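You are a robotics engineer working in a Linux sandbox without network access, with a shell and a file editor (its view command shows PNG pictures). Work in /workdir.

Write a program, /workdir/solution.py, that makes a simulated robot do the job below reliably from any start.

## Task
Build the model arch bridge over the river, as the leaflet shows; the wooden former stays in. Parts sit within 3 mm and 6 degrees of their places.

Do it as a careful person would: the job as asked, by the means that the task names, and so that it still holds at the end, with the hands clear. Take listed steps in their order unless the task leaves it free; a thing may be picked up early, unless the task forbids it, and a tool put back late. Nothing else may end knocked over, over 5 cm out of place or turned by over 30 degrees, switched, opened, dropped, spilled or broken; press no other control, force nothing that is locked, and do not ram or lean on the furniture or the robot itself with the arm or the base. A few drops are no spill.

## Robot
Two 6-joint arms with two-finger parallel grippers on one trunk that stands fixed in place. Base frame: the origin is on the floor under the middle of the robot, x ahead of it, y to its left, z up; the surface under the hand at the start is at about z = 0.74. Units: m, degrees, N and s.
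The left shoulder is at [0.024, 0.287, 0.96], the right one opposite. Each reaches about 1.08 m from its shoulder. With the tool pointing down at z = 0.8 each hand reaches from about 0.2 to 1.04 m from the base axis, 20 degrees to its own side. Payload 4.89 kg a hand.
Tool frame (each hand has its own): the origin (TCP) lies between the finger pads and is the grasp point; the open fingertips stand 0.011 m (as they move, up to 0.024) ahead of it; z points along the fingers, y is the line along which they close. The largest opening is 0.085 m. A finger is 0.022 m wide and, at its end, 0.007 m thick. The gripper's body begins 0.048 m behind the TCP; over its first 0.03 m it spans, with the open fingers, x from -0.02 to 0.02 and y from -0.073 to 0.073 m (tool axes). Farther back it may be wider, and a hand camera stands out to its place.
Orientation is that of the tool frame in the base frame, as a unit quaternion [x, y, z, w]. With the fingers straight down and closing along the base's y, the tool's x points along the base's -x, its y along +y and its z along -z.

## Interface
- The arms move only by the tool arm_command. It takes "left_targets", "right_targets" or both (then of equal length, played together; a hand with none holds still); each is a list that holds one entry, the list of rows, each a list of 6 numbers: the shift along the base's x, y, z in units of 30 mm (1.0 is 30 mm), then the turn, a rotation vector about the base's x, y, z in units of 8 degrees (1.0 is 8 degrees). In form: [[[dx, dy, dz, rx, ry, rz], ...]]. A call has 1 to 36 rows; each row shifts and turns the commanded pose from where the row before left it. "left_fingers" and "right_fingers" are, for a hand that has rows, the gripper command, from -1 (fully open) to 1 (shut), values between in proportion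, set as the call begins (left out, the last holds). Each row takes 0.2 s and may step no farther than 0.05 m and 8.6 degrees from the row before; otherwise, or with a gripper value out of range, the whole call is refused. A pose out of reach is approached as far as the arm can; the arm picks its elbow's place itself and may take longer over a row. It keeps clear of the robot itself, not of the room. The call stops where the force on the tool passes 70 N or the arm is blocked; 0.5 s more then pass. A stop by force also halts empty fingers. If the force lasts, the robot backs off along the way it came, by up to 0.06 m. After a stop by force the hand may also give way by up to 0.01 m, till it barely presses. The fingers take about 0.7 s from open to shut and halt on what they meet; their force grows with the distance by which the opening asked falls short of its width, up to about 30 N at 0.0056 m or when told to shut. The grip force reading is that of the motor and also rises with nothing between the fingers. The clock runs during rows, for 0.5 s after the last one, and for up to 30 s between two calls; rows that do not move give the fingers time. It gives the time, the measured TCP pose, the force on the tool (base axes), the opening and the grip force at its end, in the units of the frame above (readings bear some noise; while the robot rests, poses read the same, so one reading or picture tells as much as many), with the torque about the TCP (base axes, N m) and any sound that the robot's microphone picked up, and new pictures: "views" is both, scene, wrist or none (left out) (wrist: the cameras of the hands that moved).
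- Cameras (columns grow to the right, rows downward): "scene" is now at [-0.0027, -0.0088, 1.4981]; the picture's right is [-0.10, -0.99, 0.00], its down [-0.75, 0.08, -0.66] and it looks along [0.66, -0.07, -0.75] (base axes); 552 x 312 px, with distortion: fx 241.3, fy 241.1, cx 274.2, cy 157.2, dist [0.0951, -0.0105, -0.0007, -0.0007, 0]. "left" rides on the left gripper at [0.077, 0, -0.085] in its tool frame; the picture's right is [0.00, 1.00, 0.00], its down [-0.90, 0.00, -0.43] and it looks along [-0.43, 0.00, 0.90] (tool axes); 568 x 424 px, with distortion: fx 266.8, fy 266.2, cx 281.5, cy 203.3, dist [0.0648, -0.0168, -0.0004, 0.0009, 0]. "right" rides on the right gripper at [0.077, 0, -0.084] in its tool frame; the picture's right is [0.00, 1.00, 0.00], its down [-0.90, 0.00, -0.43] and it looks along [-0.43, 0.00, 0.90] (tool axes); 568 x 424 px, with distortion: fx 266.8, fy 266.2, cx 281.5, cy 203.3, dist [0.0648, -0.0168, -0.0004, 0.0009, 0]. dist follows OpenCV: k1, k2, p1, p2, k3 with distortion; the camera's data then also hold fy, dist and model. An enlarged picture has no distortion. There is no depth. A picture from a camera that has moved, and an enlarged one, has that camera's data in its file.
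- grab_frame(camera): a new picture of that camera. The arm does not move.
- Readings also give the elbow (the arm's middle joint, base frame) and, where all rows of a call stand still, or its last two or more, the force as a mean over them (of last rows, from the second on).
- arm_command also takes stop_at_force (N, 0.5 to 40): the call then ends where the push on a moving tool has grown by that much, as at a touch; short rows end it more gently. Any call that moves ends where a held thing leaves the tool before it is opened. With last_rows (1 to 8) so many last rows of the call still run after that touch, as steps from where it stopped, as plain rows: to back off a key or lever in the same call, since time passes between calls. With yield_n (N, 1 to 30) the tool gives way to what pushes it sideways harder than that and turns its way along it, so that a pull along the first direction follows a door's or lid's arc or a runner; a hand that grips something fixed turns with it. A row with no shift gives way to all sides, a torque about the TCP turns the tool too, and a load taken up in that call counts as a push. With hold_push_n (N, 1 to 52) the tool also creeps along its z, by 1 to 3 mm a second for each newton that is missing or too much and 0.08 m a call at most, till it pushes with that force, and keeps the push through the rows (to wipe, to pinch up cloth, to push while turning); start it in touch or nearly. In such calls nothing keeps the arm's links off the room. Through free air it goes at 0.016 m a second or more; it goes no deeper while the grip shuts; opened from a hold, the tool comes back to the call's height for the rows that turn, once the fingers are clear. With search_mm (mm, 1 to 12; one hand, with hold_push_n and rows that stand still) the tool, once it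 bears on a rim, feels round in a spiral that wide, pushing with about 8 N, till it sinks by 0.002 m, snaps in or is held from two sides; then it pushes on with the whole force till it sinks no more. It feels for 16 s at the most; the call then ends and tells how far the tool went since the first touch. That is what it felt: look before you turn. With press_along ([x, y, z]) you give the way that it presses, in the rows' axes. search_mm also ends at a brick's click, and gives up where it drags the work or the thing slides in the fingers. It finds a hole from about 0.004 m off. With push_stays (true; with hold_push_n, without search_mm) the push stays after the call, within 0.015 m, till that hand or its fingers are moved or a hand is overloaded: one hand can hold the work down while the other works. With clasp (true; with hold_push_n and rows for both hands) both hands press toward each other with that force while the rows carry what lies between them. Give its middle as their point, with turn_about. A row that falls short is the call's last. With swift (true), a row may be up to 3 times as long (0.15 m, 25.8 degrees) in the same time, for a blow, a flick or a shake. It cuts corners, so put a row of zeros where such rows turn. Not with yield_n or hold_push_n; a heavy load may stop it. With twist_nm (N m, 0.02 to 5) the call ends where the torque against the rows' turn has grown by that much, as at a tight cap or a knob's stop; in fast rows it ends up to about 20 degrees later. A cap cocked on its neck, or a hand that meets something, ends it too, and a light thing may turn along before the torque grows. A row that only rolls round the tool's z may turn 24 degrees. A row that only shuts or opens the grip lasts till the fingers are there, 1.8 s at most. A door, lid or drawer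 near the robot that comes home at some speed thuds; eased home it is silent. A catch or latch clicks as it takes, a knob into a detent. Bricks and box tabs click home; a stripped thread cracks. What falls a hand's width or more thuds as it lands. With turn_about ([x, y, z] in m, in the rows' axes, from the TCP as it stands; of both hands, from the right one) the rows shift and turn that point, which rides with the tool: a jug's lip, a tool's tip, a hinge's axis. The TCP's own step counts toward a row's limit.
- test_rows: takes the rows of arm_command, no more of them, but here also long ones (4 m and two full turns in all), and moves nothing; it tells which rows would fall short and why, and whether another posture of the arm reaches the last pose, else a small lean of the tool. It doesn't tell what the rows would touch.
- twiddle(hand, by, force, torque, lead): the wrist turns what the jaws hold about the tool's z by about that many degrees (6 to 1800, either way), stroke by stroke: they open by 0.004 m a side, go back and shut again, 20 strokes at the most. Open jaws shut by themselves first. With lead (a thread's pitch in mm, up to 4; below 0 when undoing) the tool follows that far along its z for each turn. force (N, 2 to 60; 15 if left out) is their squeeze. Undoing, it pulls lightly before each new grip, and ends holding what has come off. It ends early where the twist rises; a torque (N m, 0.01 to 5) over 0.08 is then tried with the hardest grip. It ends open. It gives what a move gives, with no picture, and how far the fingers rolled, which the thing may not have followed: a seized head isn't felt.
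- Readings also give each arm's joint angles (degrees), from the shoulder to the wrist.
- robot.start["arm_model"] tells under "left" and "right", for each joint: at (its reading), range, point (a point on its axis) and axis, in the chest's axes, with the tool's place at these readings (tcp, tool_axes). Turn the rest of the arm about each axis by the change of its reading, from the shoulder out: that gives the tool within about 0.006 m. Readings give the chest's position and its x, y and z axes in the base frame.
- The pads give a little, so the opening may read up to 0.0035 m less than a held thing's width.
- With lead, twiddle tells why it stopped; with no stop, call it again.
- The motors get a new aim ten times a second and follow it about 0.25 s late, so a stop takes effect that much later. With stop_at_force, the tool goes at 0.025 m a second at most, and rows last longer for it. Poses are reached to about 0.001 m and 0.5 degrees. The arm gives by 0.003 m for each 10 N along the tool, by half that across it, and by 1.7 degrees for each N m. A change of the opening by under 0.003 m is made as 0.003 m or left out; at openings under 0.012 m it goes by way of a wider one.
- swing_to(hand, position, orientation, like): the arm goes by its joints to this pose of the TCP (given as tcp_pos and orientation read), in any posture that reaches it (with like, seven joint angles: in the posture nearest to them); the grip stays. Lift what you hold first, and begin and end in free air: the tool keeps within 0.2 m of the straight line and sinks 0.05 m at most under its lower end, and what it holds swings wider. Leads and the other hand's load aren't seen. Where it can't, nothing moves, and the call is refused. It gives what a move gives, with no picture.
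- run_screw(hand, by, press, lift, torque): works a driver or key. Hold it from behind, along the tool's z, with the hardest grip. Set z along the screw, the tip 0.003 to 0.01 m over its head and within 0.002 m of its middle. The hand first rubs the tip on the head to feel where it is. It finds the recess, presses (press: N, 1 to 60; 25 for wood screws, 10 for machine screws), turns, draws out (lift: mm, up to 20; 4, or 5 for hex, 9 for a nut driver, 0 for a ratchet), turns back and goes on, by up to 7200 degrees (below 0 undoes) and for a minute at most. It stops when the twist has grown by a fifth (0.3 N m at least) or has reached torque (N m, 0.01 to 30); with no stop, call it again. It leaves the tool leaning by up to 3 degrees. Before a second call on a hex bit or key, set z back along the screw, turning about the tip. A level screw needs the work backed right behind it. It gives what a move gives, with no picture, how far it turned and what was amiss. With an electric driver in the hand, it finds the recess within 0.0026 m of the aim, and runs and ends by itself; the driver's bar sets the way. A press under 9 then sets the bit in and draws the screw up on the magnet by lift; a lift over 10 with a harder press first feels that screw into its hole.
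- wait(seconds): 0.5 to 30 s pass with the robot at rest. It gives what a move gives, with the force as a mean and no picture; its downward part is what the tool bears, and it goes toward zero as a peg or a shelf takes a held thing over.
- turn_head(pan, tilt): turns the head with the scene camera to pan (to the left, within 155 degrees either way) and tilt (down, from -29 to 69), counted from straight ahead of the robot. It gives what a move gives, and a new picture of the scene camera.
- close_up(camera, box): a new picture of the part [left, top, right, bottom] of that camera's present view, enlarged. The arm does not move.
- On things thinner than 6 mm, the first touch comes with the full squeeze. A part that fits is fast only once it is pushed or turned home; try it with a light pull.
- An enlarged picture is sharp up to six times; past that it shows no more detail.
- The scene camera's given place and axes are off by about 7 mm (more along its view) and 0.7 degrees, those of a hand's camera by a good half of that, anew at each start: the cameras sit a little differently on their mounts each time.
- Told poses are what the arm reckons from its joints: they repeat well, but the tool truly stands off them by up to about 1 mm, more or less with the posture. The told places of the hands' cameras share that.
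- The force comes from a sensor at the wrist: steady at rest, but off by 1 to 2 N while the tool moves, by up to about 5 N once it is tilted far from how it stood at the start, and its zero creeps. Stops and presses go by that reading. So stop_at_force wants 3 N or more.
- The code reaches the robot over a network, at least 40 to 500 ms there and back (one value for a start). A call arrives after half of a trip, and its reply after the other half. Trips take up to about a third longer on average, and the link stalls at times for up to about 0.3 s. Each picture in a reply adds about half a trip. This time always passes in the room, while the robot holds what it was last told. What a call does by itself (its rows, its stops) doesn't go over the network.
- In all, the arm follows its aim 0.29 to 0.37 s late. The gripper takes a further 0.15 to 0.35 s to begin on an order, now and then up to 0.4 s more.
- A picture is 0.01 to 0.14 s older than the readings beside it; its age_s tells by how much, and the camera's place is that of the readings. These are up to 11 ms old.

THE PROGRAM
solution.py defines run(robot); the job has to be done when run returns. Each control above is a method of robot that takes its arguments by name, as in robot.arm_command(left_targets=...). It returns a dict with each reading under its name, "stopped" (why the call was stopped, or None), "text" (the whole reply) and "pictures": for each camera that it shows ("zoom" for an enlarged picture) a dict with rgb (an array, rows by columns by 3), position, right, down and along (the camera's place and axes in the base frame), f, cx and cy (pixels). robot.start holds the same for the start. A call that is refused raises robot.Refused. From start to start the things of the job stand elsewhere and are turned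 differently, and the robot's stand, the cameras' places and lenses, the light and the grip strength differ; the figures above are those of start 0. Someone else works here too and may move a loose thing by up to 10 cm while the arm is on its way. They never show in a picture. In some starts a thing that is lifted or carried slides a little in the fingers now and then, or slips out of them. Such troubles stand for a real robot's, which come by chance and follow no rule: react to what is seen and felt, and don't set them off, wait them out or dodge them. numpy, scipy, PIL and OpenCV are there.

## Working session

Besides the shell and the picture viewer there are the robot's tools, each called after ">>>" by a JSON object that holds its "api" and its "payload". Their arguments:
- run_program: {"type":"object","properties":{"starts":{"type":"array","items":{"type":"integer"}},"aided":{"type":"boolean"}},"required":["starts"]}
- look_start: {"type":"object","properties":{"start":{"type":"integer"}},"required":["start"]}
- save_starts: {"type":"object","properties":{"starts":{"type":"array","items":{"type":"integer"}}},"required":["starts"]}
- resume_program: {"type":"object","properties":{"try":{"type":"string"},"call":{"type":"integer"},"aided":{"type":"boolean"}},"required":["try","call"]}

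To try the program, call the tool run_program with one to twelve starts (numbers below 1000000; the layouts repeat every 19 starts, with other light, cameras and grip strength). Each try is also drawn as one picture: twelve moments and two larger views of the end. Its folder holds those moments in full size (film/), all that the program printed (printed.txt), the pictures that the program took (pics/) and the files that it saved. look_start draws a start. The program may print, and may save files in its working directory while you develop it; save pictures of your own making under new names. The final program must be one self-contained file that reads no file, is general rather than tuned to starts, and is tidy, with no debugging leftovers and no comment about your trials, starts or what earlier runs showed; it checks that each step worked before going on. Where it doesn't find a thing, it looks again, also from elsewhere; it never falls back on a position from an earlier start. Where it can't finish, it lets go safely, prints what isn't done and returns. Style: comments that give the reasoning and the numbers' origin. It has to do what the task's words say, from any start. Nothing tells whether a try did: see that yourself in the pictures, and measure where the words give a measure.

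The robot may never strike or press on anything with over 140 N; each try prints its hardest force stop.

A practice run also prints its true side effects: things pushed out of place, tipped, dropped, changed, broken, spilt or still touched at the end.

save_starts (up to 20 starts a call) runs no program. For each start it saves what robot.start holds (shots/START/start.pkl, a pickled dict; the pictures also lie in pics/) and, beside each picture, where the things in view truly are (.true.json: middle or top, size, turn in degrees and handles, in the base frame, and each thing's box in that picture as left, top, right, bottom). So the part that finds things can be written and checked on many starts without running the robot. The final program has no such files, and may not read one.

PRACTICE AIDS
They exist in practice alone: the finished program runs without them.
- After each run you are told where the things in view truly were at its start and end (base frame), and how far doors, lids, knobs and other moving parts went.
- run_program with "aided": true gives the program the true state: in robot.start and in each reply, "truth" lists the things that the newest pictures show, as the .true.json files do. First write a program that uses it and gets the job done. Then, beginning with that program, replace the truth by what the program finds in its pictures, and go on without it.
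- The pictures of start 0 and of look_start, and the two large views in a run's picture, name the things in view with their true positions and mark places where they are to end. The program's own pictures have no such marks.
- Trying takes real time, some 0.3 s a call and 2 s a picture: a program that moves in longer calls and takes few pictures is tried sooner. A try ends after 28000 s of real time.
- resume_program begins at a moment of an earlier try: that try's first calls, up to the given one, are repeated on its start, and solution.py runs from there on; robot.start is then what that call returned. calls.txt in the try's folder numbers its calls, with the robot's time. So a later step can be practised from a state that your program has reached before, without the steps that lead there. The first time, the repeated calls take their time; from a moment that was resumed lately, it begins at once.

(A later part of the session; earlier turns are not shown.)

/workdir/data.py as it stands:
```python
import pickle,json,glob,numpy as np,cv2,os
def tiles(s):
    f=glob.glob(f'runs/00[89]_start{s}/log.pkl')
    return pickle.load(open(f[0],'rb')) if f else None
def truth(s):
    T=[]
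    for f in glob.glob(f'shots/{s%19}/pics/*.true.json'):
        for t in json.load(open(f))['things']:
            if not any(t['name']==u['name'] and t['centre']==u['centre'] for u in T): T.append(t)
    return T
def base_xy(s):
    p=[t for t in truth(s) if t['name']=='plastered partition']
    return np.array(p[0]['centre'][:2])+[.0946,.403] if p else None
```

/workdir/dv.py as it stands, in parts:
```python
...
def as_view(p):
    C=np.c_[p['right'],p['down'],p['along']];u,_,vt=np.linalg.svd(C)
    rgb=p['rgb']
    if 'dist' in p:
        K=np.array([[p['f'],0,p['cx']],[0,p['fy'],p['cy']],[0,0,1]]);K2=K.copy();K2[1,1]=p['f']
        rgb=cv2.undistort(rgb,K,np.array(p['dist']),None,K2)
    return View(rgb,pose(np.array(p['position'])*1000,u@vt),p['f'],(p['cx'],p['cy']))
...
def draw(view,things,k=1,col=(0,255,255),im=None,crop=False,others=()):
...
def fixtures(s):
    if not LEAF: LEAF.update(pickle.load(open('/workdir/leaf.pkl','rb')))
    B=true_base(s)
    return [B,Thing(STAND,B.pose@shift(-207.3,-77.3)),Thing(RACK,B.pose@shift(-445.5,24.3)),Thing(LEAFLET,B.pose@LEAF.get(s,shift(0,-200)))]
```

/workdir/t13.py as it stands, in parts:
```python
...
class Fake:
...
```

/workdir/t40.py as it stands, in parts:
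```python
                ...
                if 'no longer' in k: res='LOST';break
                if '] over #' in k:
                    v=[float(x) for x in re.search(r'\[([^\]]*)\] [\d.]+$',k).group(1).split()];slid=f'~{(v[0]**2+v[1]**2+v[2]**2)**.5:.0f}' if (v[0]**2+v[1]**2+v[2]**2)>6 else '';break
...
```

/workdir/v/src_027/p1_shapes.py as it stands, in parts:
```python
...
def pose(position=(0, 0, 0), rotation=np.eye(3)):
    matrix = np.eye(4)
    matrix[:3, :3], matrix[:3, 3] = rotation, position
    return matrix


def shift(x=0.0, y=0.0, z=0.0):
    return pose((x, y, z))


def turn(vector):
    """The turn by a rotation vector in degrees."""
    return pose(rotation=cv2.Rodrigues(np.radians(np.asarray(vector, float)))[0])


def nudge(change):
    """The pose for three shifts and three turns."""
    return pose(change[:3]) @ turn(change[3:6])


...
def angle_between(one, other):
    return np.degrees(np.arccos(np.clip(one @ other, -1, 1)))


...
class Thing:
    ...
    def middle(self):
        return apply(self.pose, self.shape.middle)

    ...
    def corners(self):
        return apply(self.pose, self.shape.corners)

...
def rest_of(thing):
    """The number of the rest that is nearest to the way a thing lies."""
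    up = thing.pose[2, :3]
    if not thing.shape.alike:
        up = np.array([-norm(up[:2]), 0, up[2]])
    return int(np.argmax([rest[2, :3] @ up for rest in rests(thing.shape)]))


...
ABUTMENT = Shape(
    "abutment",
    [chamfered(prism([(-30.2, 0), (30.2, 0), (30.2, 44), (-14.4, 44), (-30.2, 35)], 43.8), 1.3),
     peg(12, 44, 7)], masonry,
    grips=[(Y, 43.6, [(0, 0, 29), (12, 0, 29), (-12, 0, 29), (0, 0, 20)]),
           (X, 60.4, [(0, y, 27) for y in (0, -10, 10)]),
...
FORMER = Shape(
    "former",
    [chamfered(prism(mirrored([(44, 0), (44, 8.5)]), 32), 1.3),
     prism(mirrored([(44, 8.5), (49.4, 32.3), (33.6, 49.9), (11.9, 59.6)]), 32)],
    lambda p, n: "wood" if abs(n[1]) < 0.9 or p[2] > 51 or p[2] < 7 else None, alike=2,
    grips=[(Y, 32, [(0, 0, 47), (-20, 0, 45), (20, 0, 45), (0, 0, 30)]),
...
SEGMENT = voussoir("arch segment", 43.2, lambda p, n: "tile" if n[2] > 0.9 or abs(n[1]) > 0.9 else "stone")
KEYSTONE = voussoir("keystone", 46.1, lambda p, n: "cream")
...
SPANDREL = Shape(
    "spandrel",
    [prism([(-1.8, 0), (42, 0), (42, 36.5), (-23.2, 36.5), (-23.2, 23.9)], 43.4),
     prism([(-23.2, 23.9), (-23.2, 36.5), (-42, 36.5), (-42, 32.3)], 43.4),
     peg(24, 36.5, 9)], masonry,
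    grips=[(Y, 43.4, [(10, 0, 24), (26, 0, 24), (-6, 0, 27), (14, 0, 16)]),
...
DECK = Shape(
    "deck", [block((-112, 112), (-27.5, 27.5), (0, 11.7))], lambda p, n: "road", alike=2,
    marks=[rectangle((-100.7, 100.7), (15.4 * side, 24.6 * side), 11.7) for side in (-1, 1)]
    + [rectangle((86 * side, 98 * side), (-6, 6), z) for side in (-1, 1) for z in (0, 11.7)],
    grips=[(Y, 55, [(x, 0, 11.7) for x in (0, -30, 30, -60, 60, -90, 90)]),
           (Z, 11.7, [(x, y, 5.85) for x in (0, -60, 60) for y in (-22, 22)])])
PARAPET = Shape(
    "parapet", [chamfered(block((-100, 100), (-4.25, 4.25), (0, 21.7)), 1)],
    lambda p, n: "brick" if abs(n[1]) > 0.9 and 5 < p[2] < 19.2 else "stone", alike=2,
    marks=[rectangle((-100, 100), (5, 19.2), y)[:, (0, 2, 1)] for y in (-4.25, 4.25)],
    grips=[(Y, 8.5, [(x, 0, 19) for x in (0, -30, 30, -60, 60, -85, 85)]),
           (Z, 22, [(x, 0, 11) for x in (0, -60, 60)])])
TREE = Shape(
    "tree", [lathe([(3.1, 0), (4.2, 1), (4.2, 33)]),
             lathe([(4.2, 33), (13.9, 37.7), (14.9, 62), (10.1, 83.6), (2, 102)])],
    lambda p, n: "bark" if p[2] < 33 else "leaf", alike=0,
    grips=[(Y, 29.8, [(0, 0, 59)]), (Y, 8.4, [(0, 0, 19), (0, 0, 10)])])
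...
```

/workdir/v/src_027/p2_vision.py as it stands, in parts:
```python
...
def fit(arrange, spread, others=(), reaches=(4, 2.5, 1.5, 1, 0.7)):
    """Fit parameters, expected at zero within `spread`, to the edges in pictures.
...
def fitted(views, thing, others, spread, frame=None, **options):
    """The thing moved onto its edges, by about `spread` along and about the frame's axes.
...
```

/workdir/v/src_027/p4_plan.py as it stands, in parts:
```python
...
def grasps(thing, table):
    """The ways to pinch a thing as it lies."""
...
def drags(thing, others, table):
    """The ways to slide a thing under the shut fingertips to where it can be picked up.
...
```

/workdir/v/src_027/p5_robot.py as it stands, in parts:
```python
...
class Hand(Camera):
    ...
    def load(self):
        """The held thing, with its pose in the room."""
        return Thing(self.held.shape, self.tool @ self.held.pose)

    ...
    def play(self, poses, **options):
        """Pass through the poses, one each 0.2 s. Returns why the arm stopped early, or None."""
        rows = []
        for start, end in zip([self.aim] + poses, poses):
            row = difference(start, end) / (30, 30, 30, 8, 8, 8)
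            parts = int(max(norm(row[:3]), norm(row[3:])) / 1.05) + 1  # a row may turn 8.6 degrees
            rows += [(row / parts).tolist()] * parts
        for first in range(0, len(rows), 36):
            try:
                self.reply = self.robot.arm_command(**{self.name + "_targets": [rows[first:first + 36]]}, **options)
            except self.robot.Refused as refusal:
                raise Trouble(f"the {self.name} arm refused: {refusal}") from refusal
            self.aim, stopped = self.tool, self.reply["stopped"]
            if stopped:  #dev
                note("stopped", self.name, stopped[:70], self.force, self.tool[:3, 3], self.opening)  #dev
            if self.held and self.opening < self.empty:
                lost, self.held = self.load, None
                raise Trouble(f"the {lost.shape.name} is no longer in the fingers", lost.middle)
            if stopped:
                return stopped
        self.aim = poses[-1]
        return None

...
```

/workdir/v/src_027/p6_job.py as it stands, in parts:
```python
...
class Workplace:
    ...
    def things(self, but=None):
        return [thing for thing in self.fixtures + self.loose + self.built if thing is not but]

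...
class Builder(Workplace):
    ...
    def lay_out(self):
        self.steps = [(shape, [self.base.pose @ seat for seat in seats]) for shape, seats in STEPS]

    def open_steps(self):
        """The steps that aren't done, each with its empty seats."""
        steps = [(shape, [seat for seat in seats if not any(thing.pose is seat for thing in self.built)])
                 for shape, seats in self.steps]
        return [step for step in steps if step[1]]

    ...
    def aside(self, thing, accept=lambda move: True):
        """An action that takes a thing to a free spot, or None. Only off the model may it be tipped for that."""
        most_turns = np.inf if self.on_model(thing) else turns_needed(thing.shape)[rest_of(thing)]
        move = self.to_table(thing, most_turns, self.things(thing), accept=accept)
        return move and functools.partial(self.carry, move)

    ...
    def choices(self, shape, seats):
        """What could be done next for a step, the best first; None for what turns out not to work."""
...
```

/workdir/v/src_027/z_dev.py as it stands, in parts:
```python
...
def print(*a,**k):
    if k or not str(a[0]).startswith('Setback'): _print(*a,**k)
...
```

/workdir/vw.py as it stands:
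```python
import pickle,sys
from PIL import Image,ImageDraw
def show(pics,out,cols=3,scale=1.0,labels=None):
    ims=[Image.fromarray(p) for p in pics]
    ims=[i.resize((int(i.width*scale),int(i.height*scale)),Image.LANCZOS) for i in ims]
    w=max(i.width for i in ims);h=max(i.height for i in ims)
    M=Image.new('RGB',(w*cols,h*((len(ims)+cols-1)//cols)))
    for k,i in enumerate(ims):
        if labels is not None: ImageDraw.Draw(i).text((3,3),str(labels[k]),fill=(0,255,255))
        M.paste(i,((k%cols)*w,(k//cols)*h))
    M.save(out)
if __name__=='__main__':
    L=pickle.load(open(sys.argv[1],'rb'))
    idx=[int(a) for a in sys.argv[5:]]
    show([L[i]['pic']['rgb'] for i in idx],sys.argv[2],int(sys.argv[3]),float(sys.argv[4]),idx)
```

```bash
cd /workdir && sed -i "s/if '\] over #' in k:/if '] over #' in k and not re.search(r'\\\\[([^\\\\]]*)\\\\] [\\\\d.]+\$',k): break\n                if '] over #' in k:/" t40.py && python3 t40.py; for f in runs/027_*/printed.txt runs/029_*/printed.txt runs/030_*/printed.txt; do echo "$(dirname $f | cut -d/ -f2): $(sed 's/Setback: the //; s/is no longer in the fingers/LOST/; s/isn.t where it was thought to be/GONE/' $f | uniq | tr '\n' ' ' | cut -c1-330)"; done
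```

```text
abutment grips 123 lost 6 slid 6
former grips 70 lost 6 slid 3
arch segment grips 251 lost 9 slid 15
keystone grips 71 lost 2 slid 2
spandrel grips 153 lost 10 slid 7
deck grips 65 lost 4 slid 2
parapet grips 128 lost 1 slid 15
tree grips 85 lost 4 slid 1
tree gentle grips 98 lost 18 slid 3
014_start1 29.1l 29.1r
014_start12 29.6l 29.6r
014_start5 29.6r
015_start12 29.2l 29.2r
015_start14 29.2r:LOST 29.2r 29.6r 29.6l
015_start18 29.6l 29.2r 29.6l
015_start2 29.6r 29.1l
016_start23 29.5l 29.5r
016_start25 29.6l 29.2l
016_start26 29.6l 29.3r
016_start27 29.1l:inj 29.7l 29.1l 29.7l
017_start28 29.6r
017_start29 29.2r 29.6r
017_start30 29.7r 29.0l 29.7l
017_start32 29.6r 29.2r
018_start34 29.5l:inj 29.5r 29.5l 29.3l
019_start24 29.7r 29.0l 29.7l:inj 29.7l 29.7l 29.7r 29.7r 29.0r 29.7r 29.7l 29.7r 29.7r 29.7l 29.7l 29.0r~2 29.7r 29.7r 29.7r 29.7r 29.7r 29.7l 29.7r 29.7r 29.7r 29.7r 29.7r
019_start34 29.5r:inj 29.5r 29.5r
019_start36 29.1r 29.6l:inj 29.1r 29.6l
020_start37 29.7l:inj 29.1r 29.7l 29.7l 29.7l 29.7l:LOST 29.1r 29.7l
020_start38 29.3r:inj 29.3r:LOST 29.6r:LOST 29.3l 29.6l 29.6r 29.6r
020_start39 29.3l:inj 29.6l 29.6r 29.6r
020_start40 29.6l:inj 29.6l 29.6l 29.6l
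022_start42 29.1l 29.7r
022_start43 29.1r 29.6l
022_start44 29.7r 29.7l:LOST 29.7l 29.7l
022_start45 29.1l 29.6r
022_start46 29.2r 29.2l 29.2l:LOST
022_start47 29.1r 29.1r 29.6l
022_start48 29.3r! 30.4r!:LOST 29.3r
023_start50 29.5l 29.3r
023_start52 29.3r!:inj 29.3r 29.3l 29.5l 29.5l
023_start53 29.1l 29.1r 29.1r
023_start55 29.6r 29.6l:LOST
023_start56 29.1l 29.1r 29.7l
024_start55 8.8l~4 29.6r:LOST 29.1r 29.6l
025_start49 29.6r 29.6r 29.6r
025_start54 29.7r:inj 29.0r 29.7r 29.7r
025_start57 29.5l 29.5r
025_start58 29.6r:LOST 8.7r 29.3r 29.3l 29.6l 29.3l
025_start59 32.9r!:LOST 29.7l!:LOST 29.2l!:LOST 29.2r 29.2r 29.7l!:LOST 29.7l 29.7l
025_start60 29.3r!:LOST 29.5r 29.5r
025_start61 29.5l 29.3r:LOST 29.5r 29.5r:inj 29.3l 29.5r
026_start51 29.3r 29.6r
026_start52 29.3r 29.5l
026_start62 29.6r 29.6l
026_start63 29.6l 29.3r
026_start64 29.1l 29.1r
026_start65 29.6r 29.6l 29.3l
026_start66 29.6r 29.6r 29.6l:LOST 29.6l 29.3l
026_start67 29.3r 29.3r
031_start83 29.6l:LOST 29.6l!:LOST 29.6l 29.1l 29.6r:LOST 31.2r!:LOST 29.6r!:LOST 30.0r!~8 29.6r~2 29.6r 29.1r
027_start68: parapet LOST. 
027_start69: abutment LOST. spandrel LOST. parapet LOST. 
027_start70: abutment LOST. abutment GONE. abutment LOST. spandrel LOST. fingers didn't shut on the parapet's width. parapet lies a little elsewhere. fingers didn't shut on the parapet's width. parapet LOST. tree LOST. 
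027_start71: abutment GONE. 
027_start72: abutment lies a little elsewhere. arch segment doesn't look right in its seat. tree LOST. 
027_start73: tree doesn't look right in its seat. 
027_start74: tree doesn't look right in its seat. fingers didn't shut on the tree's width. 
027_start75: deck GONE. 
029_start76: fingers didn't shut on the tree's width. 
029_start77: arch segment LOST. 
029_start78: arch segment GONE. tree LOST. tree GONE. 
029_start79: abutment LOST. arch segment lies a little elsewhere. deck LOST. 
029_start80: arch segment GONE. 
029_start81: 
030_start1241: 
030_start40377: 
030_start82: former LOST. tree can't be seated as it sits in the fingers. 
030_start83: former LOST. Setback: no former can be brought to its seat. Not done: 1 x former. Not done: 2 x arch segment. Not done: 1 x keystone. Not done: 2 x spandrel. Not done: 1 x deck. Not done: 2 x parapet. Not done: 2 x tree. 
030_start84: abutment GONE. 
030_start85: 
030_start86: 
030_start905112: arch segment doesn't look right in its seat. 
```

```bash
cd /workdir
cat src/p3*.py; sed -n 1,60p src/p2*.py; cat runs/030_start83/pics/149_zoom.json | tr -d ' \n'; cat dv.py | head -50
```

```text
# ---------------------------------------------------------- finding things

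# A tone is (redness, blueness, brightness) in log units against the mat's grey,
# which takes out each camera's cast. These are the tones of upward faces,
# followed by the scatter of the first two; both were read off pictures of the kit.
TONES = {
    "bark": (0.25, -0.05, -0.55, 0.20, 0.20), "brick": (0.65, -0.28, -0.20, 0.18, 0.12),
    "cream": (0.13, -0.24, 0.50, 0.05, 0.05), "grass": (-0.14, -0.75, 0.10, 0.07, 0.17),
    "leaf": (-0.40, -1.05, 0.20, 0.11, 0.28), "print": (0.14, -0.15, 0.30, 0.10, 0.10),
    "river": (-0.30, 0.13, -0.10, 0.07, 0.08), "road": (0.10, -0.05, -0.05, 0.05, 0.05),
    "stone": (0.19, -0.23, 0.37, 0.06, 0.06), "tile": (0.60, -0.46, -0.10, 0.10, 0.11),
    "wood": (0.27, -0.44, 0.20, 0.07, 0.10), "white": (0.13, -0.14, 0.48, 0.05, 0.04),
    "mat": (0.00, 0.00, 0.00, 0.04, 0.04), "green mat": (-0.13, -0.24, 0.09, 0.06, 0.06)}
MATERIALS = list(TONES)
GROUND = ("white", "mat", "green mat")


def tones_of(rgb, grey):
    red, green, blue = np.moveaxis(np.log((rgb + 10) / (grey + 10)), -1, 0)
    # Shade is warmer than light; the terms in green cancel that.
    return np.stack([red - 0.87 * green, blue - 1.14 * green, green], -1).astype(np.float32)


def grey_in(view, points):
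    """The mat's colour: the bluest of what shows at points that lie mostly on it."""
    pixels = view.project(points[view.sees(points, [])])
    colours = sample(cv2.blur(view.rgb, (3, 3)), pixels[None])[0]
    blueness = (colours[:, 2] + 10) / (colours[:, 0] + 10)
    return np.median(colours[blueness >= np.median(blueness)], axis=0)


def likelihood(tones, material, shaded):
    """How dense a material's tones are here. Upright faces are darker and vary more."""
    red, blue, bright, *scatter = TONES[material]
    scatter = np.float32(scatter + [0.3 if shaded else 0.2])
    miss = ((tones - np.float32([red, blue, bright - 0.6 * shaded])) / scatter) ** 2
    return (1 + miss.sum(-1) / 7) ** -5 / scatter.prod()


@functools.lru_cache(None)
def outline(shape, sight):
    """The edge samples and coloured spots that show from a direction, well shuffled."""
    sight, shuffle = unit(np.array(sight, float)), np.random.default_rng(0).permutation
    edges = np.flatnonzero(shape.showing(sight))
    spots = np.flatnonzero((shape.normals @ sight > 0.25) & np.array(shape.materials, bool))
    edges = shuffle(edges[~hidden(shape.solids, shape.edges[edges], sight * 1e4)])
    spots = shuffle(spots[~hidden(shape.solids, shape.spots[spots], sight * 1e4)])
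    return edges, spots, np.array([MATERIALS.index(shape.materials[spot]) for spot in spots], int)


def leading(scores, places, count):
    """The best tries, only a few from each 24 mm cell, so that one clear thing can't crowd out the rest."""
    order = np.argsort(-scores)
    cells = (places[order, :2] // 24) @ (1000, 1)
    by_cell = np.argsort(cells, kind="stable")
    rank = np.empty(len(order), int)
    rank[by_cell] = np.arange(len(order)) - np.searchsorted(cells[by_cell], cells[by_cell])
    return order[rank < count // 20][:count]


def distinct(things, count):
    """The first things that lie over 10 mm apart."""
    chosen = []
    for thing in things:
        if all(apart(thing, other) > 10 for other in chosen):
            chosen.append(thing)
        if len(chosen) == count:
            break
    return chosen


class Finder:
    """Searches one picture for things, round about a point."""

    PIXELS_PER_MM = 0.8  # enough for the smallest part; smooths the bricks' pattern away

    def __init__(self, view, grey, about):
        self.view = view
        self.grey = grey  #dev
        factor = min(1.0, self.PIXELS_PER_MM / view.scale(about))
        rgb = cv2.resize(view.rgb, None, fx=factor, fy=factor, interpolation=cv2.INTER_AREA)
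        self.small = View(rgb, view.camera, view.f * factor, (view.centre + 0.5) * factor - 0.5)
        smooth = cv2.GaussianBlur(rgb, (0, 0), 1.0)
        tones = tones_of(smooth, grey)
        # A material's share of a pixel, against bare ground and an even spread of other tones.
        ground = sum(likelihood(tones, name, False) for name in GROUND) / 5
        self.shares = self._packed(1 / (1 + (12 + ground * (name not in GROUND)) / likelihood(tones, name, shaded))
                                   for name in MATERIALS for shaded in (False, True))
        # Steps of colour, sorted into 8 directions and widened for each grid of the search.
        dx, dy = (cv2.Sobel(np.log(smooth + 25), cv2.CV_32F, *order) / 8 for order in ((1, 0), (0, 1)))
        twice = np.arctan2(2 * (dx * dy).sum(-1), (dx * dx - dy * dy).sum(-1))
        strength = np.sqrt((dx * dx + dy * dy).sum(-1))
        ridge = strength > 0.75 * cv2.dilate(strength, np.ones((3, 3)))
        strength = ridge * ((strength - 0.01) / 0.03).clip(0, 1)
        steps = self._packed(strength * (-np.cos(twice - k * np.pi / 4)).clip(0) ** 3 for k in range(8))
        self.steps = {grid: cv2.dilate(steps, np.ones((size, size)))
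                      for grid, size in ((8, 7), (4, 5), (2, 3), (1, 1))}
        for maps in (self.shares, *self.steps.values()):
            maps[[0, -1]] = maps[:, [0, -1]] = 51  # what lies outside the picture counts as 0.2

    @staticmethod
    def _packed(layers):
        """Layers of values from 0 to 1, as bytes to save memory."""
        return np.stack([np.rint(255 * layer).astype(np.uint8) for layer in layers], -1)

    def _look_up(self, maps, pixels, layers):
        column, row = (np.rint(pixels[..., k]).clip(0, maps.shape[1 - k] - 1).astype(np.int32) for k in (0, 1))
        return maps[row, column, layers] / np.float32(255)

    def rate(self, shape, poses, grid, count):
        """For each pose, how well edges and colours match, from 0 to 1."""
        local = inv(self.view.camera).astype(np.float32) @ poses
        sights = -np.einsum("nij,ni->nj", local[:, :3, :3], local[:, :3, 3]) - shape.middle
        sights = np.rint(4 * unit(sights)).astype(int)
        keys = sights @ (100, 10, 1)
        ratings = np.zeros(len(poses))
        for key in np.unique(keys):
            group = np.flatnonzero(keys == key)
            edges, spots, materials = (part[:count] for part in outline(shape, tuple(sights[group[0]])))
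            if not len(spots):
                continue
            points = np.vstack([shape.edges[edges], shape.edges[edges] + shape.ways[edges], shape.spots[spots]])
            placed = points.astype(np.float32) @ local[group, :3, :3].transpose(0, 2, 1) + local[group, None, :3, 3]
            here, ahead, flat = np.split(self.small.pixels(placed), [len(edges), 2 * len(edges)], axis=1)
            way = np.rint(np.arctan2(*np.moveaxis(ahead - here, -1, 0)[::-1]) * 8 / np.pi).astype(np.int32) % 8
            shaded = poses[group, 2, :3] @ shape.normals[spots].T < 0.6
            ratings[group] = (self._look_up(self.steps[grid], here, way).mean(1)
                              * self._look_up(self.shares, flat, 2 * materials + shaded).mean(1))
        return ratings

    def candidates(self, shape, rest, places, count):
        """The best distinct poses of a thing that lies as `rest` over places on an 8 mm grid."""
        arm = norm(apply(rest, shape.corners)[:, :2], axis=1).max()
        upright = rest[2, 2] > 0.99
        span = (2 * np.pi / shape.alike if shape.alike else 0) if upright else 2 * np.pi
        yaws = np.arange(0, span, 8 / arm) if span else np.zeros(1)
        tries = np.c_[np.repeat(places, len(yaws), axis=0), np.tile(yaws, len(places))]
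        around = np.array([(x, y, 0, yaw / arm) for x in (-1, 1) for y in (-1, 1)
                           for yaw in ((-1, 1) if span else (0,))])

        def poses(batch):
            turned = np.tile(np.eye(4, dtype=np.float32), (len(batch), 1, 1))
            turned[:, 0, 0] = turned[:, 1, 1] = np.cos(batch[:, 3])
            turned[:, 1, 0], turned[:, 0, 1] = np.sin(batch[:, 3]), -np.sin(batch[:, 3])
            turned[:, :3, 3] = batch[:, :3]
            return turned @ rest.astype(np.float32)

        for grid, samples, keep in ((8, 20, 1200), (4, 50, 300), (2, 100, 2400)):
            scores = np.concatenate([self.rate(shape, poses(batch), grid, samples)
                                     for batch in np.array_split(tries, len(tries) // 50000 + 1)])
            order = leading(scores, tries, keep)
            best = [Thing(shape, place.astype(float)) for place in poses(tries[order])]
            tries = (tries[order, None] + around * grid / 4).reshape(-1, 4)
        return distinct(best, count)

    def judged(self, thing, others):
        """How well the picture bears a thing out, and how much of the thing it can show."""
        shape, view = thing.shape, self.view
        sight = tuple(np.rint(8 * unit(apply(inv(thing.pose), view.eye) - shape.middle)))
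        _, spots, materials = (part[:300] for part in outline(shape, sight))
        found = find_edges(view, thing, others, 2)
        if not found or not len(spots):
            return 0.0, 0.0
        miss = ((view.project(apply(thing.pose, found.points)) - found.pixels) * found.across).sum(1)
        agree = found.found & (np.abs(miss) < max(0.8 * found.scale, 1))
        points = apply(thing.pose, shape.spots[spots])
        shaded = shape.normals[spots] @ thing.pose[2, :3] < 0.6
        shares = self._look_up(self.shares, self.small.project(points), 2 * materials + shaded)
        seen = view.sees(points, others)
        return agree.mean() * np.sqrt(shares[seen].sum() / max(seen.sum(), 1)), seen.mean()


# True things score 0.65 to 0.95, or less if half hidden. Chance likenesses reach 0.4 among upright
# poses, 0.58 among all those in which a thing can fall, and 0.7 for the plain keystone on plain stone.
LIKELY, CONVINCING, CERTAIN = 0.45, 0.6, 0.75


def refitted(finders, thing, others):
    """Each picture's own fit of a thing, since the cameras disagree by a mm or two."""
    return [fitted([finder.view], thing, others, np.multiply(ON_TABLE, 0.4), reaches=(3, 2, 1))
            for finder in finders]


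def verdict(finders, copies, others):
    """How well the pictures bear out their fits of a thing, and how many whole views of it they add up to."""
    scores, seen = np.array([finder.judged(copy, others) for finder, copy in zip(finders, copies)]).T
    return scores @ seen / max(seen.sum(), 1e-3), seen.sum()


def right_way_up(finders, thing, known):
    """The deck and the parapets have the same outline when upturned; their marks tell them apart."""
    if thing.shape not in (DECK, PARAPET):
        return thing

    def evidence(way):
        edges = sum(way.shape.showing(apply(inv(way.pose), finder.view.eye)).sum() for finder in finders)
        return (verdict(finders, refitted(finders, way, known), known)[0] - 0.4) * edges

    middle = thing.shape.middle
    return max(thing, Thing(thing.shape, thing.pose @ shift(*middle) @ turn(X * 180) @ shift(*-middle)), key=evidence)


def slid_out(finders, wedge, others):
    """A covered wedge where the pictures show it. It can move only across the bridge."""
    def evidence(thing):
        score, shown = verdict(finders, refitted(finders, thing, others), others)
        return (score - 0.5) * shown

    views = [finder.view for finder in finders]
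    places = [wedge.pose @ shift(y=y) for y in (-5, 5, -10, 10, -15, 15)]
    best = max((fitted(views, Thing(wedge.shape, place), others, (1, 2.5, 0.5, 0.5, 0.5, 4), place)
                for place in places), key=evidence)
    return best if evidence(best) > evidence(wedge) + 0.1 and apart(best, wedge) > 5 else wedge


def has_room(thing, known):
    """Whether a thing could be there beside the known ones. The models lack their holes, up to 9.5 mm deep."""
    for other in known:
        local = apply(inv(other.pose), np.vstack([thing.middle, thing.corners]))
        if overlap(thing, other, 10) or outside(other.shape.solids, local[0]) < 0:
            return False
        if other.shape is BASE:  # too thin for that test, so each corner has to stay over its floor
            holes = norm(np.c_[abs(local[:, 0]) - 92, local[:, 1] + 54], axis=1) < 9
            floor = np.select([holes, ~over_base(local, -4), abs(local[:, 1]) < 26], [4, 0, 8], 13.5)
            if (local[:, 2] < floor - 5).any():
                return False
    return True


def propped(thing, known, table):
    """Whether a thing's middle lies over what it touches, give or take the errors of seeing."""
    cloud = thing.cloud
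    gaps = [outside(other.shape.solids, apply(inv(other.pose), cloud)) for other in known
            if norm(other.middle - thing.middle) < other.shape.radius + thing.shape.radius + 6]
    touching = cloud[np.min([cloud[:, 2] - table, *gaps], axis=0) < 6]
    return ((touching - thing.middle) @ circle(0, 0, 0, 1, 8).T).max(0, initial=-9).min() > -8


def flat_offers(finders, shape, number, places, known, fallen):
    """What each picture takes for things of a shape that lie flat on the table or the base."""
    offers = []
    for base in (thing for thing in known if fallen and thing.shape is BASE):
        places = places + 13.5 * Z * over_base(apply(inv(base.pose), places), 0)[:, None]
    for finder in finders:
        shown = places[finder.view.contains(finder.view.project(places))]
        for rest in (rests(shape) if fallen else [np.eye(4)]) if len(shown) else ():
            for thing in finder.candidates(shape, rest, shown, 2 * number + 3):
                if not any(overlap(thing, other) for other in known):
                    thing = fitted([finder.view], thing, known, ON_TABLE, reaches=(5, 3, 2, 1))
                    if finder.judged(thing, known)[0] > 0.3 and all(apart(thing, other) > 4 for other in offers):
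                        offers.append(thing)
    return offers


def drops(shape, places, known, count, random):
    """Random poses in which a shape, let down over the places, first touches one of the known things."""
    corner, cloud = places.min(0)[:2] - 250, np.vstack([thing.cloud for thing in known])
    heights = np.full((500, 500), places[0, 2], np.float32)

    def cells(points):
        return tuple(np.moveaxis(((points[..., :2] - corner) / 4).astype(np.int32).clip(0, 499), -1, 0))

    np.maximum.at(heights, cells(cloud), cloud[:, 2])
    heights = cv2.morphologyEx(heights, cv2.MORPH_CLOSE, np.ones((3, 3)))
    places = places[KDTree(cloud[:, :2]).query(places[:, :2])[0] < shape.radius]
    if not len(places):
        return np.empty((0, 4, 4))
    # Most lie nearly as they would on a level top.
    leans = unit(random.normal(size=(count, 3)) * (1, 1, 0)) * random.uniform(size=(count, 1)) ** 2
    turns = (Rotation.from_rotvec(leans) * Rotation.from_rotvec(random.uniform(0, 2 * np.pi, (count, 1)) * Z)
             * Rotation.from_matrix(np.array(rests(shape))[:, :3, :3])[random.integers(len(rests(shape)), size=count)])
    poses = np.tile(np.eye(4, dtype=np.float32), (count, 1, 1))
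    poses[:, :3, :3] = turns.as_matrix()
    poses[:, :3, 3] = random.choice(places, count) + random.uniform(-4, 4, (count, 3)) - turns.apply(shape.middle)
    hull = random.permutation(shape.cloud)[:50].astype(np.float32)
    for batch in np.array_split(poses, 15):
        points = hull @ batch[:, :3, :3].transpose(0, 2, 1) + batch[:, None, :3, 3]
        batch[:, 2, 3] += (heights[cells(points)] - points[..., 2]).max(1)
    return poses


def askew_offers(finders, shape, places, known):
    """What the pictures together take for a thing on or against others: random drops, bettered step by step."""
    random = np.random.default_rng(0)
    props = [thing for thing in known if thing.shape is not LEAFLET]  # that is too steep to bear anything
    poses = drops(shape, places, props, 150000, random)
    if not len(poses):
        return []
    for grid, samples, change in ((8, 20, 5), (8, 30, 4), (4, 40, 3), (4, 50, 2), (2, 70, 1.5), (2, 100, 1)):
        scores = sum(finder.rate(shape, poses, grid, samples) for finder in finders)
        middles = poses[:, :3, :3] @ shape.middle + poses[:, :3, 3]
        order = leading(scores, middles, 1000)
        best = [Thing(shape, poses[k].astype(float)) for k in order]
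        order = np.repeat(order, 15)
        # A slim thing can roll far about its length before that shows.
        arms = [norm(np.cross(shape.corners - shape.middle, axis), axis=1).max() for axis in (X, Y, Z)]
        changes = random.normal(0, change, (len(order), 6)) * (np.arange(len(order)) % 15 > 0)[:, None]
        poses = poses[order]
        poses[:, :3, :3] = poses[:, :3, :3] @ Rotation.from_rotvec(changes[:, 3:] / arms).as_matrix()
        poses[:, :3, 3] = middles[order] + changes[:, :3] - poses[:, :3, :3] @ shape.middle
    possible = (thing for thing in best if has_room(thing, known) and propped(thing, props, places[0, 2]))
    return [fitted([finder.view for finder in finders], thing, known, (3, 3, 3, 6, 6, 6), reaches=(5, 3, 2, 1))
            for thing in distinct(possible, 12)]


def search(finders, wanted, places, known, fallen=False):
    """Find up to wanted[shape] things of each shape over the places, clear of the known things.

    All pictures judge each offer. The finders come sharpest first.
    """
    offers, found = [], []
    for shape, number in wanted.items():
        offers += flat_offers(finders, shape, number, places, known, fallen)
        if fallen and len(finders) > 1:
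            offers += askew_offers(finders, shape, places, known)
    offers = [right_way_up(finders, thing, known) if fallen else thing for thing in offers if has_room(thing, known)]
    copies = {thing: refitted(finders, thing, known) for thing in offers}

    def judge(thing):
        score, shown = verdict(finders, copies[thing], known + found)
        thing.score = score * np.sqrt(min(shown, 1))  # a glimpse proves less than a whole view

    for thing in offers:
        judge(thing)
    while offers:
        # Big things go first: a corner of one can pass for a small thing, but not the other way.
        best = max(offers, key=lambda thing: (thing.score - 0.35) * np.sqrt(thing.shape.radius))
        offers.remove(best)
        if best.score > LIKELY and sum(thing.shape is best.shape for thing in found) < wanted[best.shape]:
            found.append(best)
            offers = [thing for thing in offers if not overlap(thing, best)]
            for thing in offers:
                if norm(thing.middle - best.middle) < best.shape.radius + 150:
                    judge(thing)
    return found


def grid(frame, xs, ys, step=8):
    """Points on a frame's floor."""
    return apply(frame, block(np.arange(xs[0], xs[1] + 1, step), np.arange(ys[0], ys[1] + 1, step), [0]))


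WORKPLACE = (-420, 380), (-250, 340)  # round the base: from the rack to the table's end, and up to the leaflet
KIT = {ABUTMENT: 2, FORMER: 1, SEGMENT: 4, KEYSTONE: 1, SPANDREL: 2, DECK: 1, PARAPET: 2, TREE: 2}


# ---------------------------------------------------------------- pictures

class View:
    """An undistorted picture with its camera's pose (right, down, along)."""

    def __init__(self, rgb, camera, f, centre, screens=()):
        self.rgb, self.camera, self.f = rgb.astype(np.float32), camera, f
        self.centre = np.asarray(centre, float)
        self.screens = list(screens)  # (solids, pose) of the gripper in front of the lens

    @property
    def eye(self):
        return self.camera[:3, 3]

    def pixels(self, local):
        """The pixels of points that are given in the camera's axes."""
        return local[..., :2] * (self.f / local[..., 2:].clip(1)) + self.centre

    def project(self, points):
        return self.pixels(apply(inv(self.camera), points))

    def contains(self, pixels, border=3):
        return ((pixels > border) & (pixels < np.subtract(self.rgb.shape[1::-1], border + 1))).all(-1)

    def scale(self, point):
        """Pixels per mm at a point."""
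        return self.f / max(apply(inv(self.camera), point)[2], 1)

    def sees(self, points, things):
        """Which points lie in the picture with none of the things in front of them."""
        seen = self.contains(self.project(points)) & ~screened(points, self.eye, things)
        for solids, place in self.screens:
            back = inv(place)
            seen[seen] = ~hidden(solids, apply(back, points[seen]), apply(back, self.eye))
        return seen


def sample(image, pixels):
    pixels = np.asarray(pixels, np.float32)
    return cv2.remap(image, pixels[..., 0], pixels[..., 1], cv2.INTER_LINEAR,
                     borderMode=cv2.BORDER_REPLICATE)


def stitched(views):
    """One view from enlargements that were taken from the same place."""
    if len(views) == 1:
        return views[0]
    f = min(view.f for view in views)
    corners = np.vstack([(np.array([(0, 0), view.rgb.shape[1::-1]]) - view.centre) * f / view.f
                         for view in views])
    centre, size = -corners.min(0), tuple(np.ptp(corners, axis=0).astype(int))
    rgb = np.zeros(size[::-1] + (3,), np.float32)
    for view in views:
        warp = np.c_[np.eye(2) * f / view.f, centre - view.centre * f / view.f]
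        cv2.warpAffine(view.rgb, warp, size, rgb, cv2.INTER_LINEAR, cv2.BORDER_TRANSPARENT)
    return View(rgb, views[0].camera, f, centre, views[0].screens)


{"position":[0.8255,0.312,1.0872],"right":[-0.3127,0.8614,-0.4002],"down":[0.9158,0.3852,0.1137],"along":[0.2521,-0.331,-0.9093],"f":619.4,"cx":348.6,"cy":458.4,"age_s":0.045}import os;os.environ['OMP_NUM_THREADS']='1';os.environ['OPENBLAS_NUM_THREADS']='1'
import glob,time,pickle
exec(''.join(open(f).read() for f in sorted(glob.glob('/workdir/src/p*.py'))));note=lambda *a:None
from data import tiles,truth,base_xy
from vw import show
np.set_printoptions(precision=2,suppress=True,linewidth=170)
KIND={'brick abutment':ABUTMENT,'curved brick spandrel':SPANDREL,'wooden arch former':FORMER,'brick arch segment':SEGMENT,'keystone':KEYSTONE,'road deck':DECK,'parapet wall':PARAPET,'model poplar tree':TREE}
def true_things(s):
    return [Thing(KIND[t['name']],shift(t['centre'][0]*1000,t['centre'][1]*1000,740)@turn(Z*t['yaw'])) for t in truth(s) if t['name'] in KIND]
BASES={1:(655.6,-30),3:(705.6,20),17:(705.6,120)}
def true_base(s):
    b=BASES[s] if s in BASES else base_xy(s)*1000
    return Thing(BASE,shift(*b,740)@turn(Z*90))
def as_view(p):
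    C=np.c_[p['right'],p['down'],p['along']];u,_,vt=np.linalg.svd(C)
    rgb=p['rgb']
    if 'dist' in p:
        K=np.array([[p['f'],0,p['cx']],[0,p['fy'],p['cy']],[0,0,1]]);K2=K.copy();K2[1,1]=p['f']
        rgb=cv2.undistort(rgb,K,np.array(p['dist']),None,K2)
    return View(rgb,pose(np.array(p['position'])*1000,u@vt),p['f'],(p['cx'],p['cy']))
def scene_view(s): return stitched([as_view(e['pic']) for e in tiles(s)[1:]])
def draw(view,things,k=1,col=(0,255,255),im=None,crop=False,others=()):
    if im is None: im=cv2.resize(view.rgb.clip(0,255).astype(np.uint8),None,fx=k,fy=k,interpolation=cv2.INTER_CUBIC)
    U=[]
    for t in things:
        P=apply(t.pose,t.shape.edges[t.shape.showing(apply(inv(t.pose),view.eye)-t.shape.edges)]);P=P[view.sees(P,list(things)+list(others))]
        u=((view.project(P)+.5)*k-.5).round().astype(int);U.append(u)
        for a in u:
            if k>=2: cv2.circle(im,tuple(a),1,col,-1)
            else: im[a[1],a[0]]=col
    if crop:
        U=np.vstack(U);a=(U.min(0)-20).clip(0);b=U.max(0)+20;im=im[a[1]:b[1],a[0]:b[0]]
    return im
def hand_view(e,mount=np.zeros(6)):
    v=as_view(e['pic']);v.told=v.camera.copy();v.told[:3,3]=e['p']*1000+e['R']@[76.8,0,-84.5];v.camera=v.told@nudge(mount);v.tool=pose(e['p']*1000,e['R']);return v
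def log(r): return pickle.load(open(glob.glob(f'runs/{r}*/log.pkl')[0],'rb'))
LEAF={}
def fixtures(s):
    if not LEAF: LEAF.update(pickle.load(open('/workdir/leaf.pkl','rb')))
    B=true_base(s)
    return [B,Thing(STAND,B.pose@shift(-207.3,-77.3)),Thing(RACK,B.pose@shift(-445.5,24.3)),Thing(LEAFLET,B.pose@LEAF.get(s,shift(0,-200)))]
```

```bash
cd /workdir && cat > t41.py <<'EOF'
# t41.py : state of 030_start83 after the former's slip
from t13 import *
import json
from PIL import Image
def zv(run,n):
    j=json.load(open(f'runs/{run}/pics/{n:03d}_zoom.json'));j['rgb']=np.array(Image.open(f'runs/{run}/pics/{n:03d}_zoom.png').convert('RGB'));return as_view(j)
fx=fixtures(7);B=fx[0]
def T(sh,x,y,yaw): 
    t=Thing(sh,turn(Z*yaw));t.pose=shift(x-t.middle[0],y-t.middle[1],740)@t.pose;return t
loose=[T(SPANDREL,795,182,97),T(SPANDREL,525,-248,-90),T(SEGMENT,693,9,17),T(SEGMENT,609,19,-49),T(SEGMENT,944,143,-155),T(SEGMENT,602,147,57),T(KEYSTONE,761,-274,-37),T(DECK,938,-109,-85),T(PARAPET,845,272,5),T(PARAPET,733,-343,-7),T(TREE,962,-280,0),T(TREE,514,-102,0)]
def builder(extra):
    b=Builder(Fake());b.base=B;b.fixtures=fx;b.loose=loose+extra;b.lay_out();b.built=[Thing(ABUTMENT,s) for s in b.steps[0][1]];return b
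if __name__=='__main__':
    b=builder([]);V=[zv('030_start83',149),zv('030_start83',157)]
    for v in V:
        c=v.camera;v.camera=c@nudge(fit(lambda x:[(v,c@nudge(x),t) for t in (B,loose[0],b.built[0])],[3,3,4,.5,.5,.5],reaches=(8,5,3,2,1))[0])
    best=None
    for lean in (-30,-20,-10,10,20,30):
        t=Thing(FORMER,turn(Z*-85)@turn(X*lean));t.pose=shift(*np.array([844,169,772])-t.middle)@t.pose
        t=fitted(V,t,b.things(),(3,3,3,6,6,6),reaches=(8,5,3,2,1));print(lean,t.score,t.middle,angle_between(t.pose[2,:3],Z),t.corners[:,2].min())
        if not best or t.score>best.score: best=t
    pickle.dump(best.pose,open('v/former83.pkl','wb'))
    show([draw(v,b.things()+[best],1) for v in V],'v/o.png',2,1,['149','157'])
EOF
python3 t41.py
```

```text
-30 0.42670537010159654 [842.99 167.74 769.6 ] 29.961628008117703 735.4014338100241
-20 0.39766081871345027 [843.22 167.81 769.32] 26.87751394536261 735.33510640891
-10 0.42021276595744683 [844.15 168.06 764.98] 13.303911953630255 731.7211411241302
10 0.45165945165945165 [843.64 166.57 771.17] 14.550065207080245 735.466397985582
20 0.5270618556701031 [843.96 168.77 771.39] 32.00145518918173 738.0080126423389
30 0.6739690721649485 [844.44 169.14 772.19] 36.86997537346851 739.3503478824641
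```

View /workdir/v/o.png

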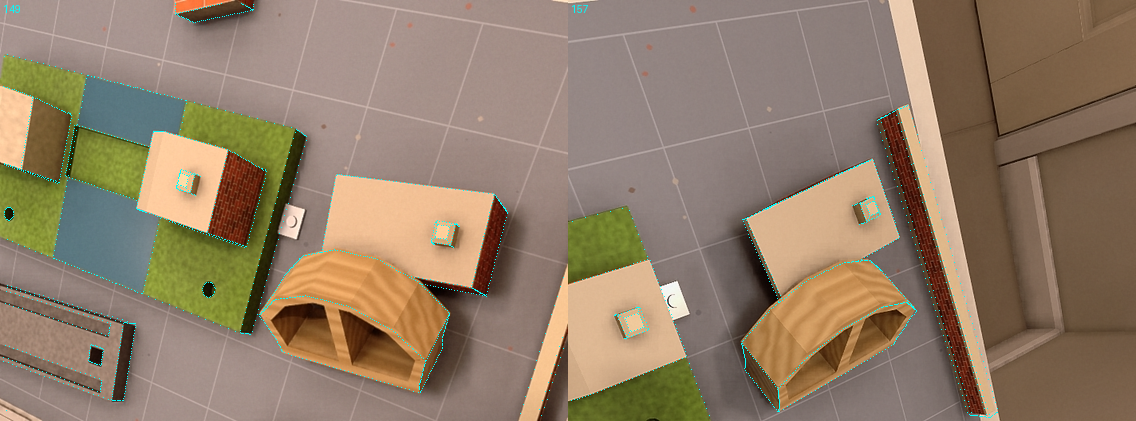

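```bash
cd /workdir && which gcc cc g++ clang tcc; python3 -m pip list 2>/dev/null | head -40; free -m; cat > t42.py <<'EOF'
from t41 import *
f=Thing(FORMER,pickle.load(open('v/former83.pkl','rb')));b=builder([f]);sh,seats=b.open_steps()[0]
print('grasps',len(grasps(f,740)),'rest',rest_of(f))
t0=time.time();print([a and a.func.__name__ for a in b.choices(sh,seats)],time.time()-t0)
sp=loose[0];print('aside',b.aside(sp));print([(round(w[0]),w[1],w[3].round()) for w in drags(sp,b.things(sp),740)],time.time()-t0)
EOF
python3 t42.py
```

```text
               total        used        free      shared  buff/cache   available
Mem:            3984         370        3475          13         400        3614
Swap:              0           0           0
grasps 408 rest 0
[None, None, None, None, None] 9.208981037139893
aside None
[(10, 1, array([-2., 20.,  0.])), (3, 1, array([-4., 30.,  0.])), (12, 1, array([-12.,  16.,   0.])), (11, 1, array([-18.,  24.,   0.])), (9, 1, array([-18.,   8.,   0.])), (5, 1, array([-28.,  12.,   0.])), (2, 1, array([-41.,  18.,   0.])), (2, 1, array([-55.,  23.,   0.])), (3, 1, array([-74.,  31.,   0.])), (3, 1, array([-92.,  39.,   0.])), (13, 1, array([-20.,  -2.,   0.])), (8, 1, array([-30.,  -4.,   0.])), (2, 1, array([-45.,  -5.,   0.])), (2, 1, array([-60.,  -7.,   0.])), (3, 1, array([-79., -10.,   0.])), (3, 1, array([-99., -12.,   0.])), (24, 1, array([-16., -12.,   0.])), (15, 1, array([-24., -18.,   0.])), (2, 1, array([-36., -27.,   0.])), (2, 1, array([-48., -36.,   0.])), (3, 1, array([-64., -48.,   0.])), (3, 1, array([-80., -60.,   0.])), (21, 1, array([-18., -41.,   0.])), (10, 1, array([-23., -55.,   0.]))] 33.052809953689575which: no gcc in (/usr/local/sbin:/usr/local/bin:/usr/sbin:/usr/bin:/sbin:/bin)
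which: no cc in (/usr/local/sbin:/usr/local/bin:/usr/sbin:/usr/bin:/sbin:/bin)
which: no g++ in (/usr/local/sbin:/usr/local/bin:/usr/sbin:/usr/bin:/sbin:/bin)
which: no clang in (/usr/local/sbin:/usr/local/bin:/usr/sbin:/usr/bin:/sbin:/bin)
which: no tcc in (/usr/local/sbin:/usr/local/bin:/usr/sbin:/usr/bin:/sbin:/bin)
```

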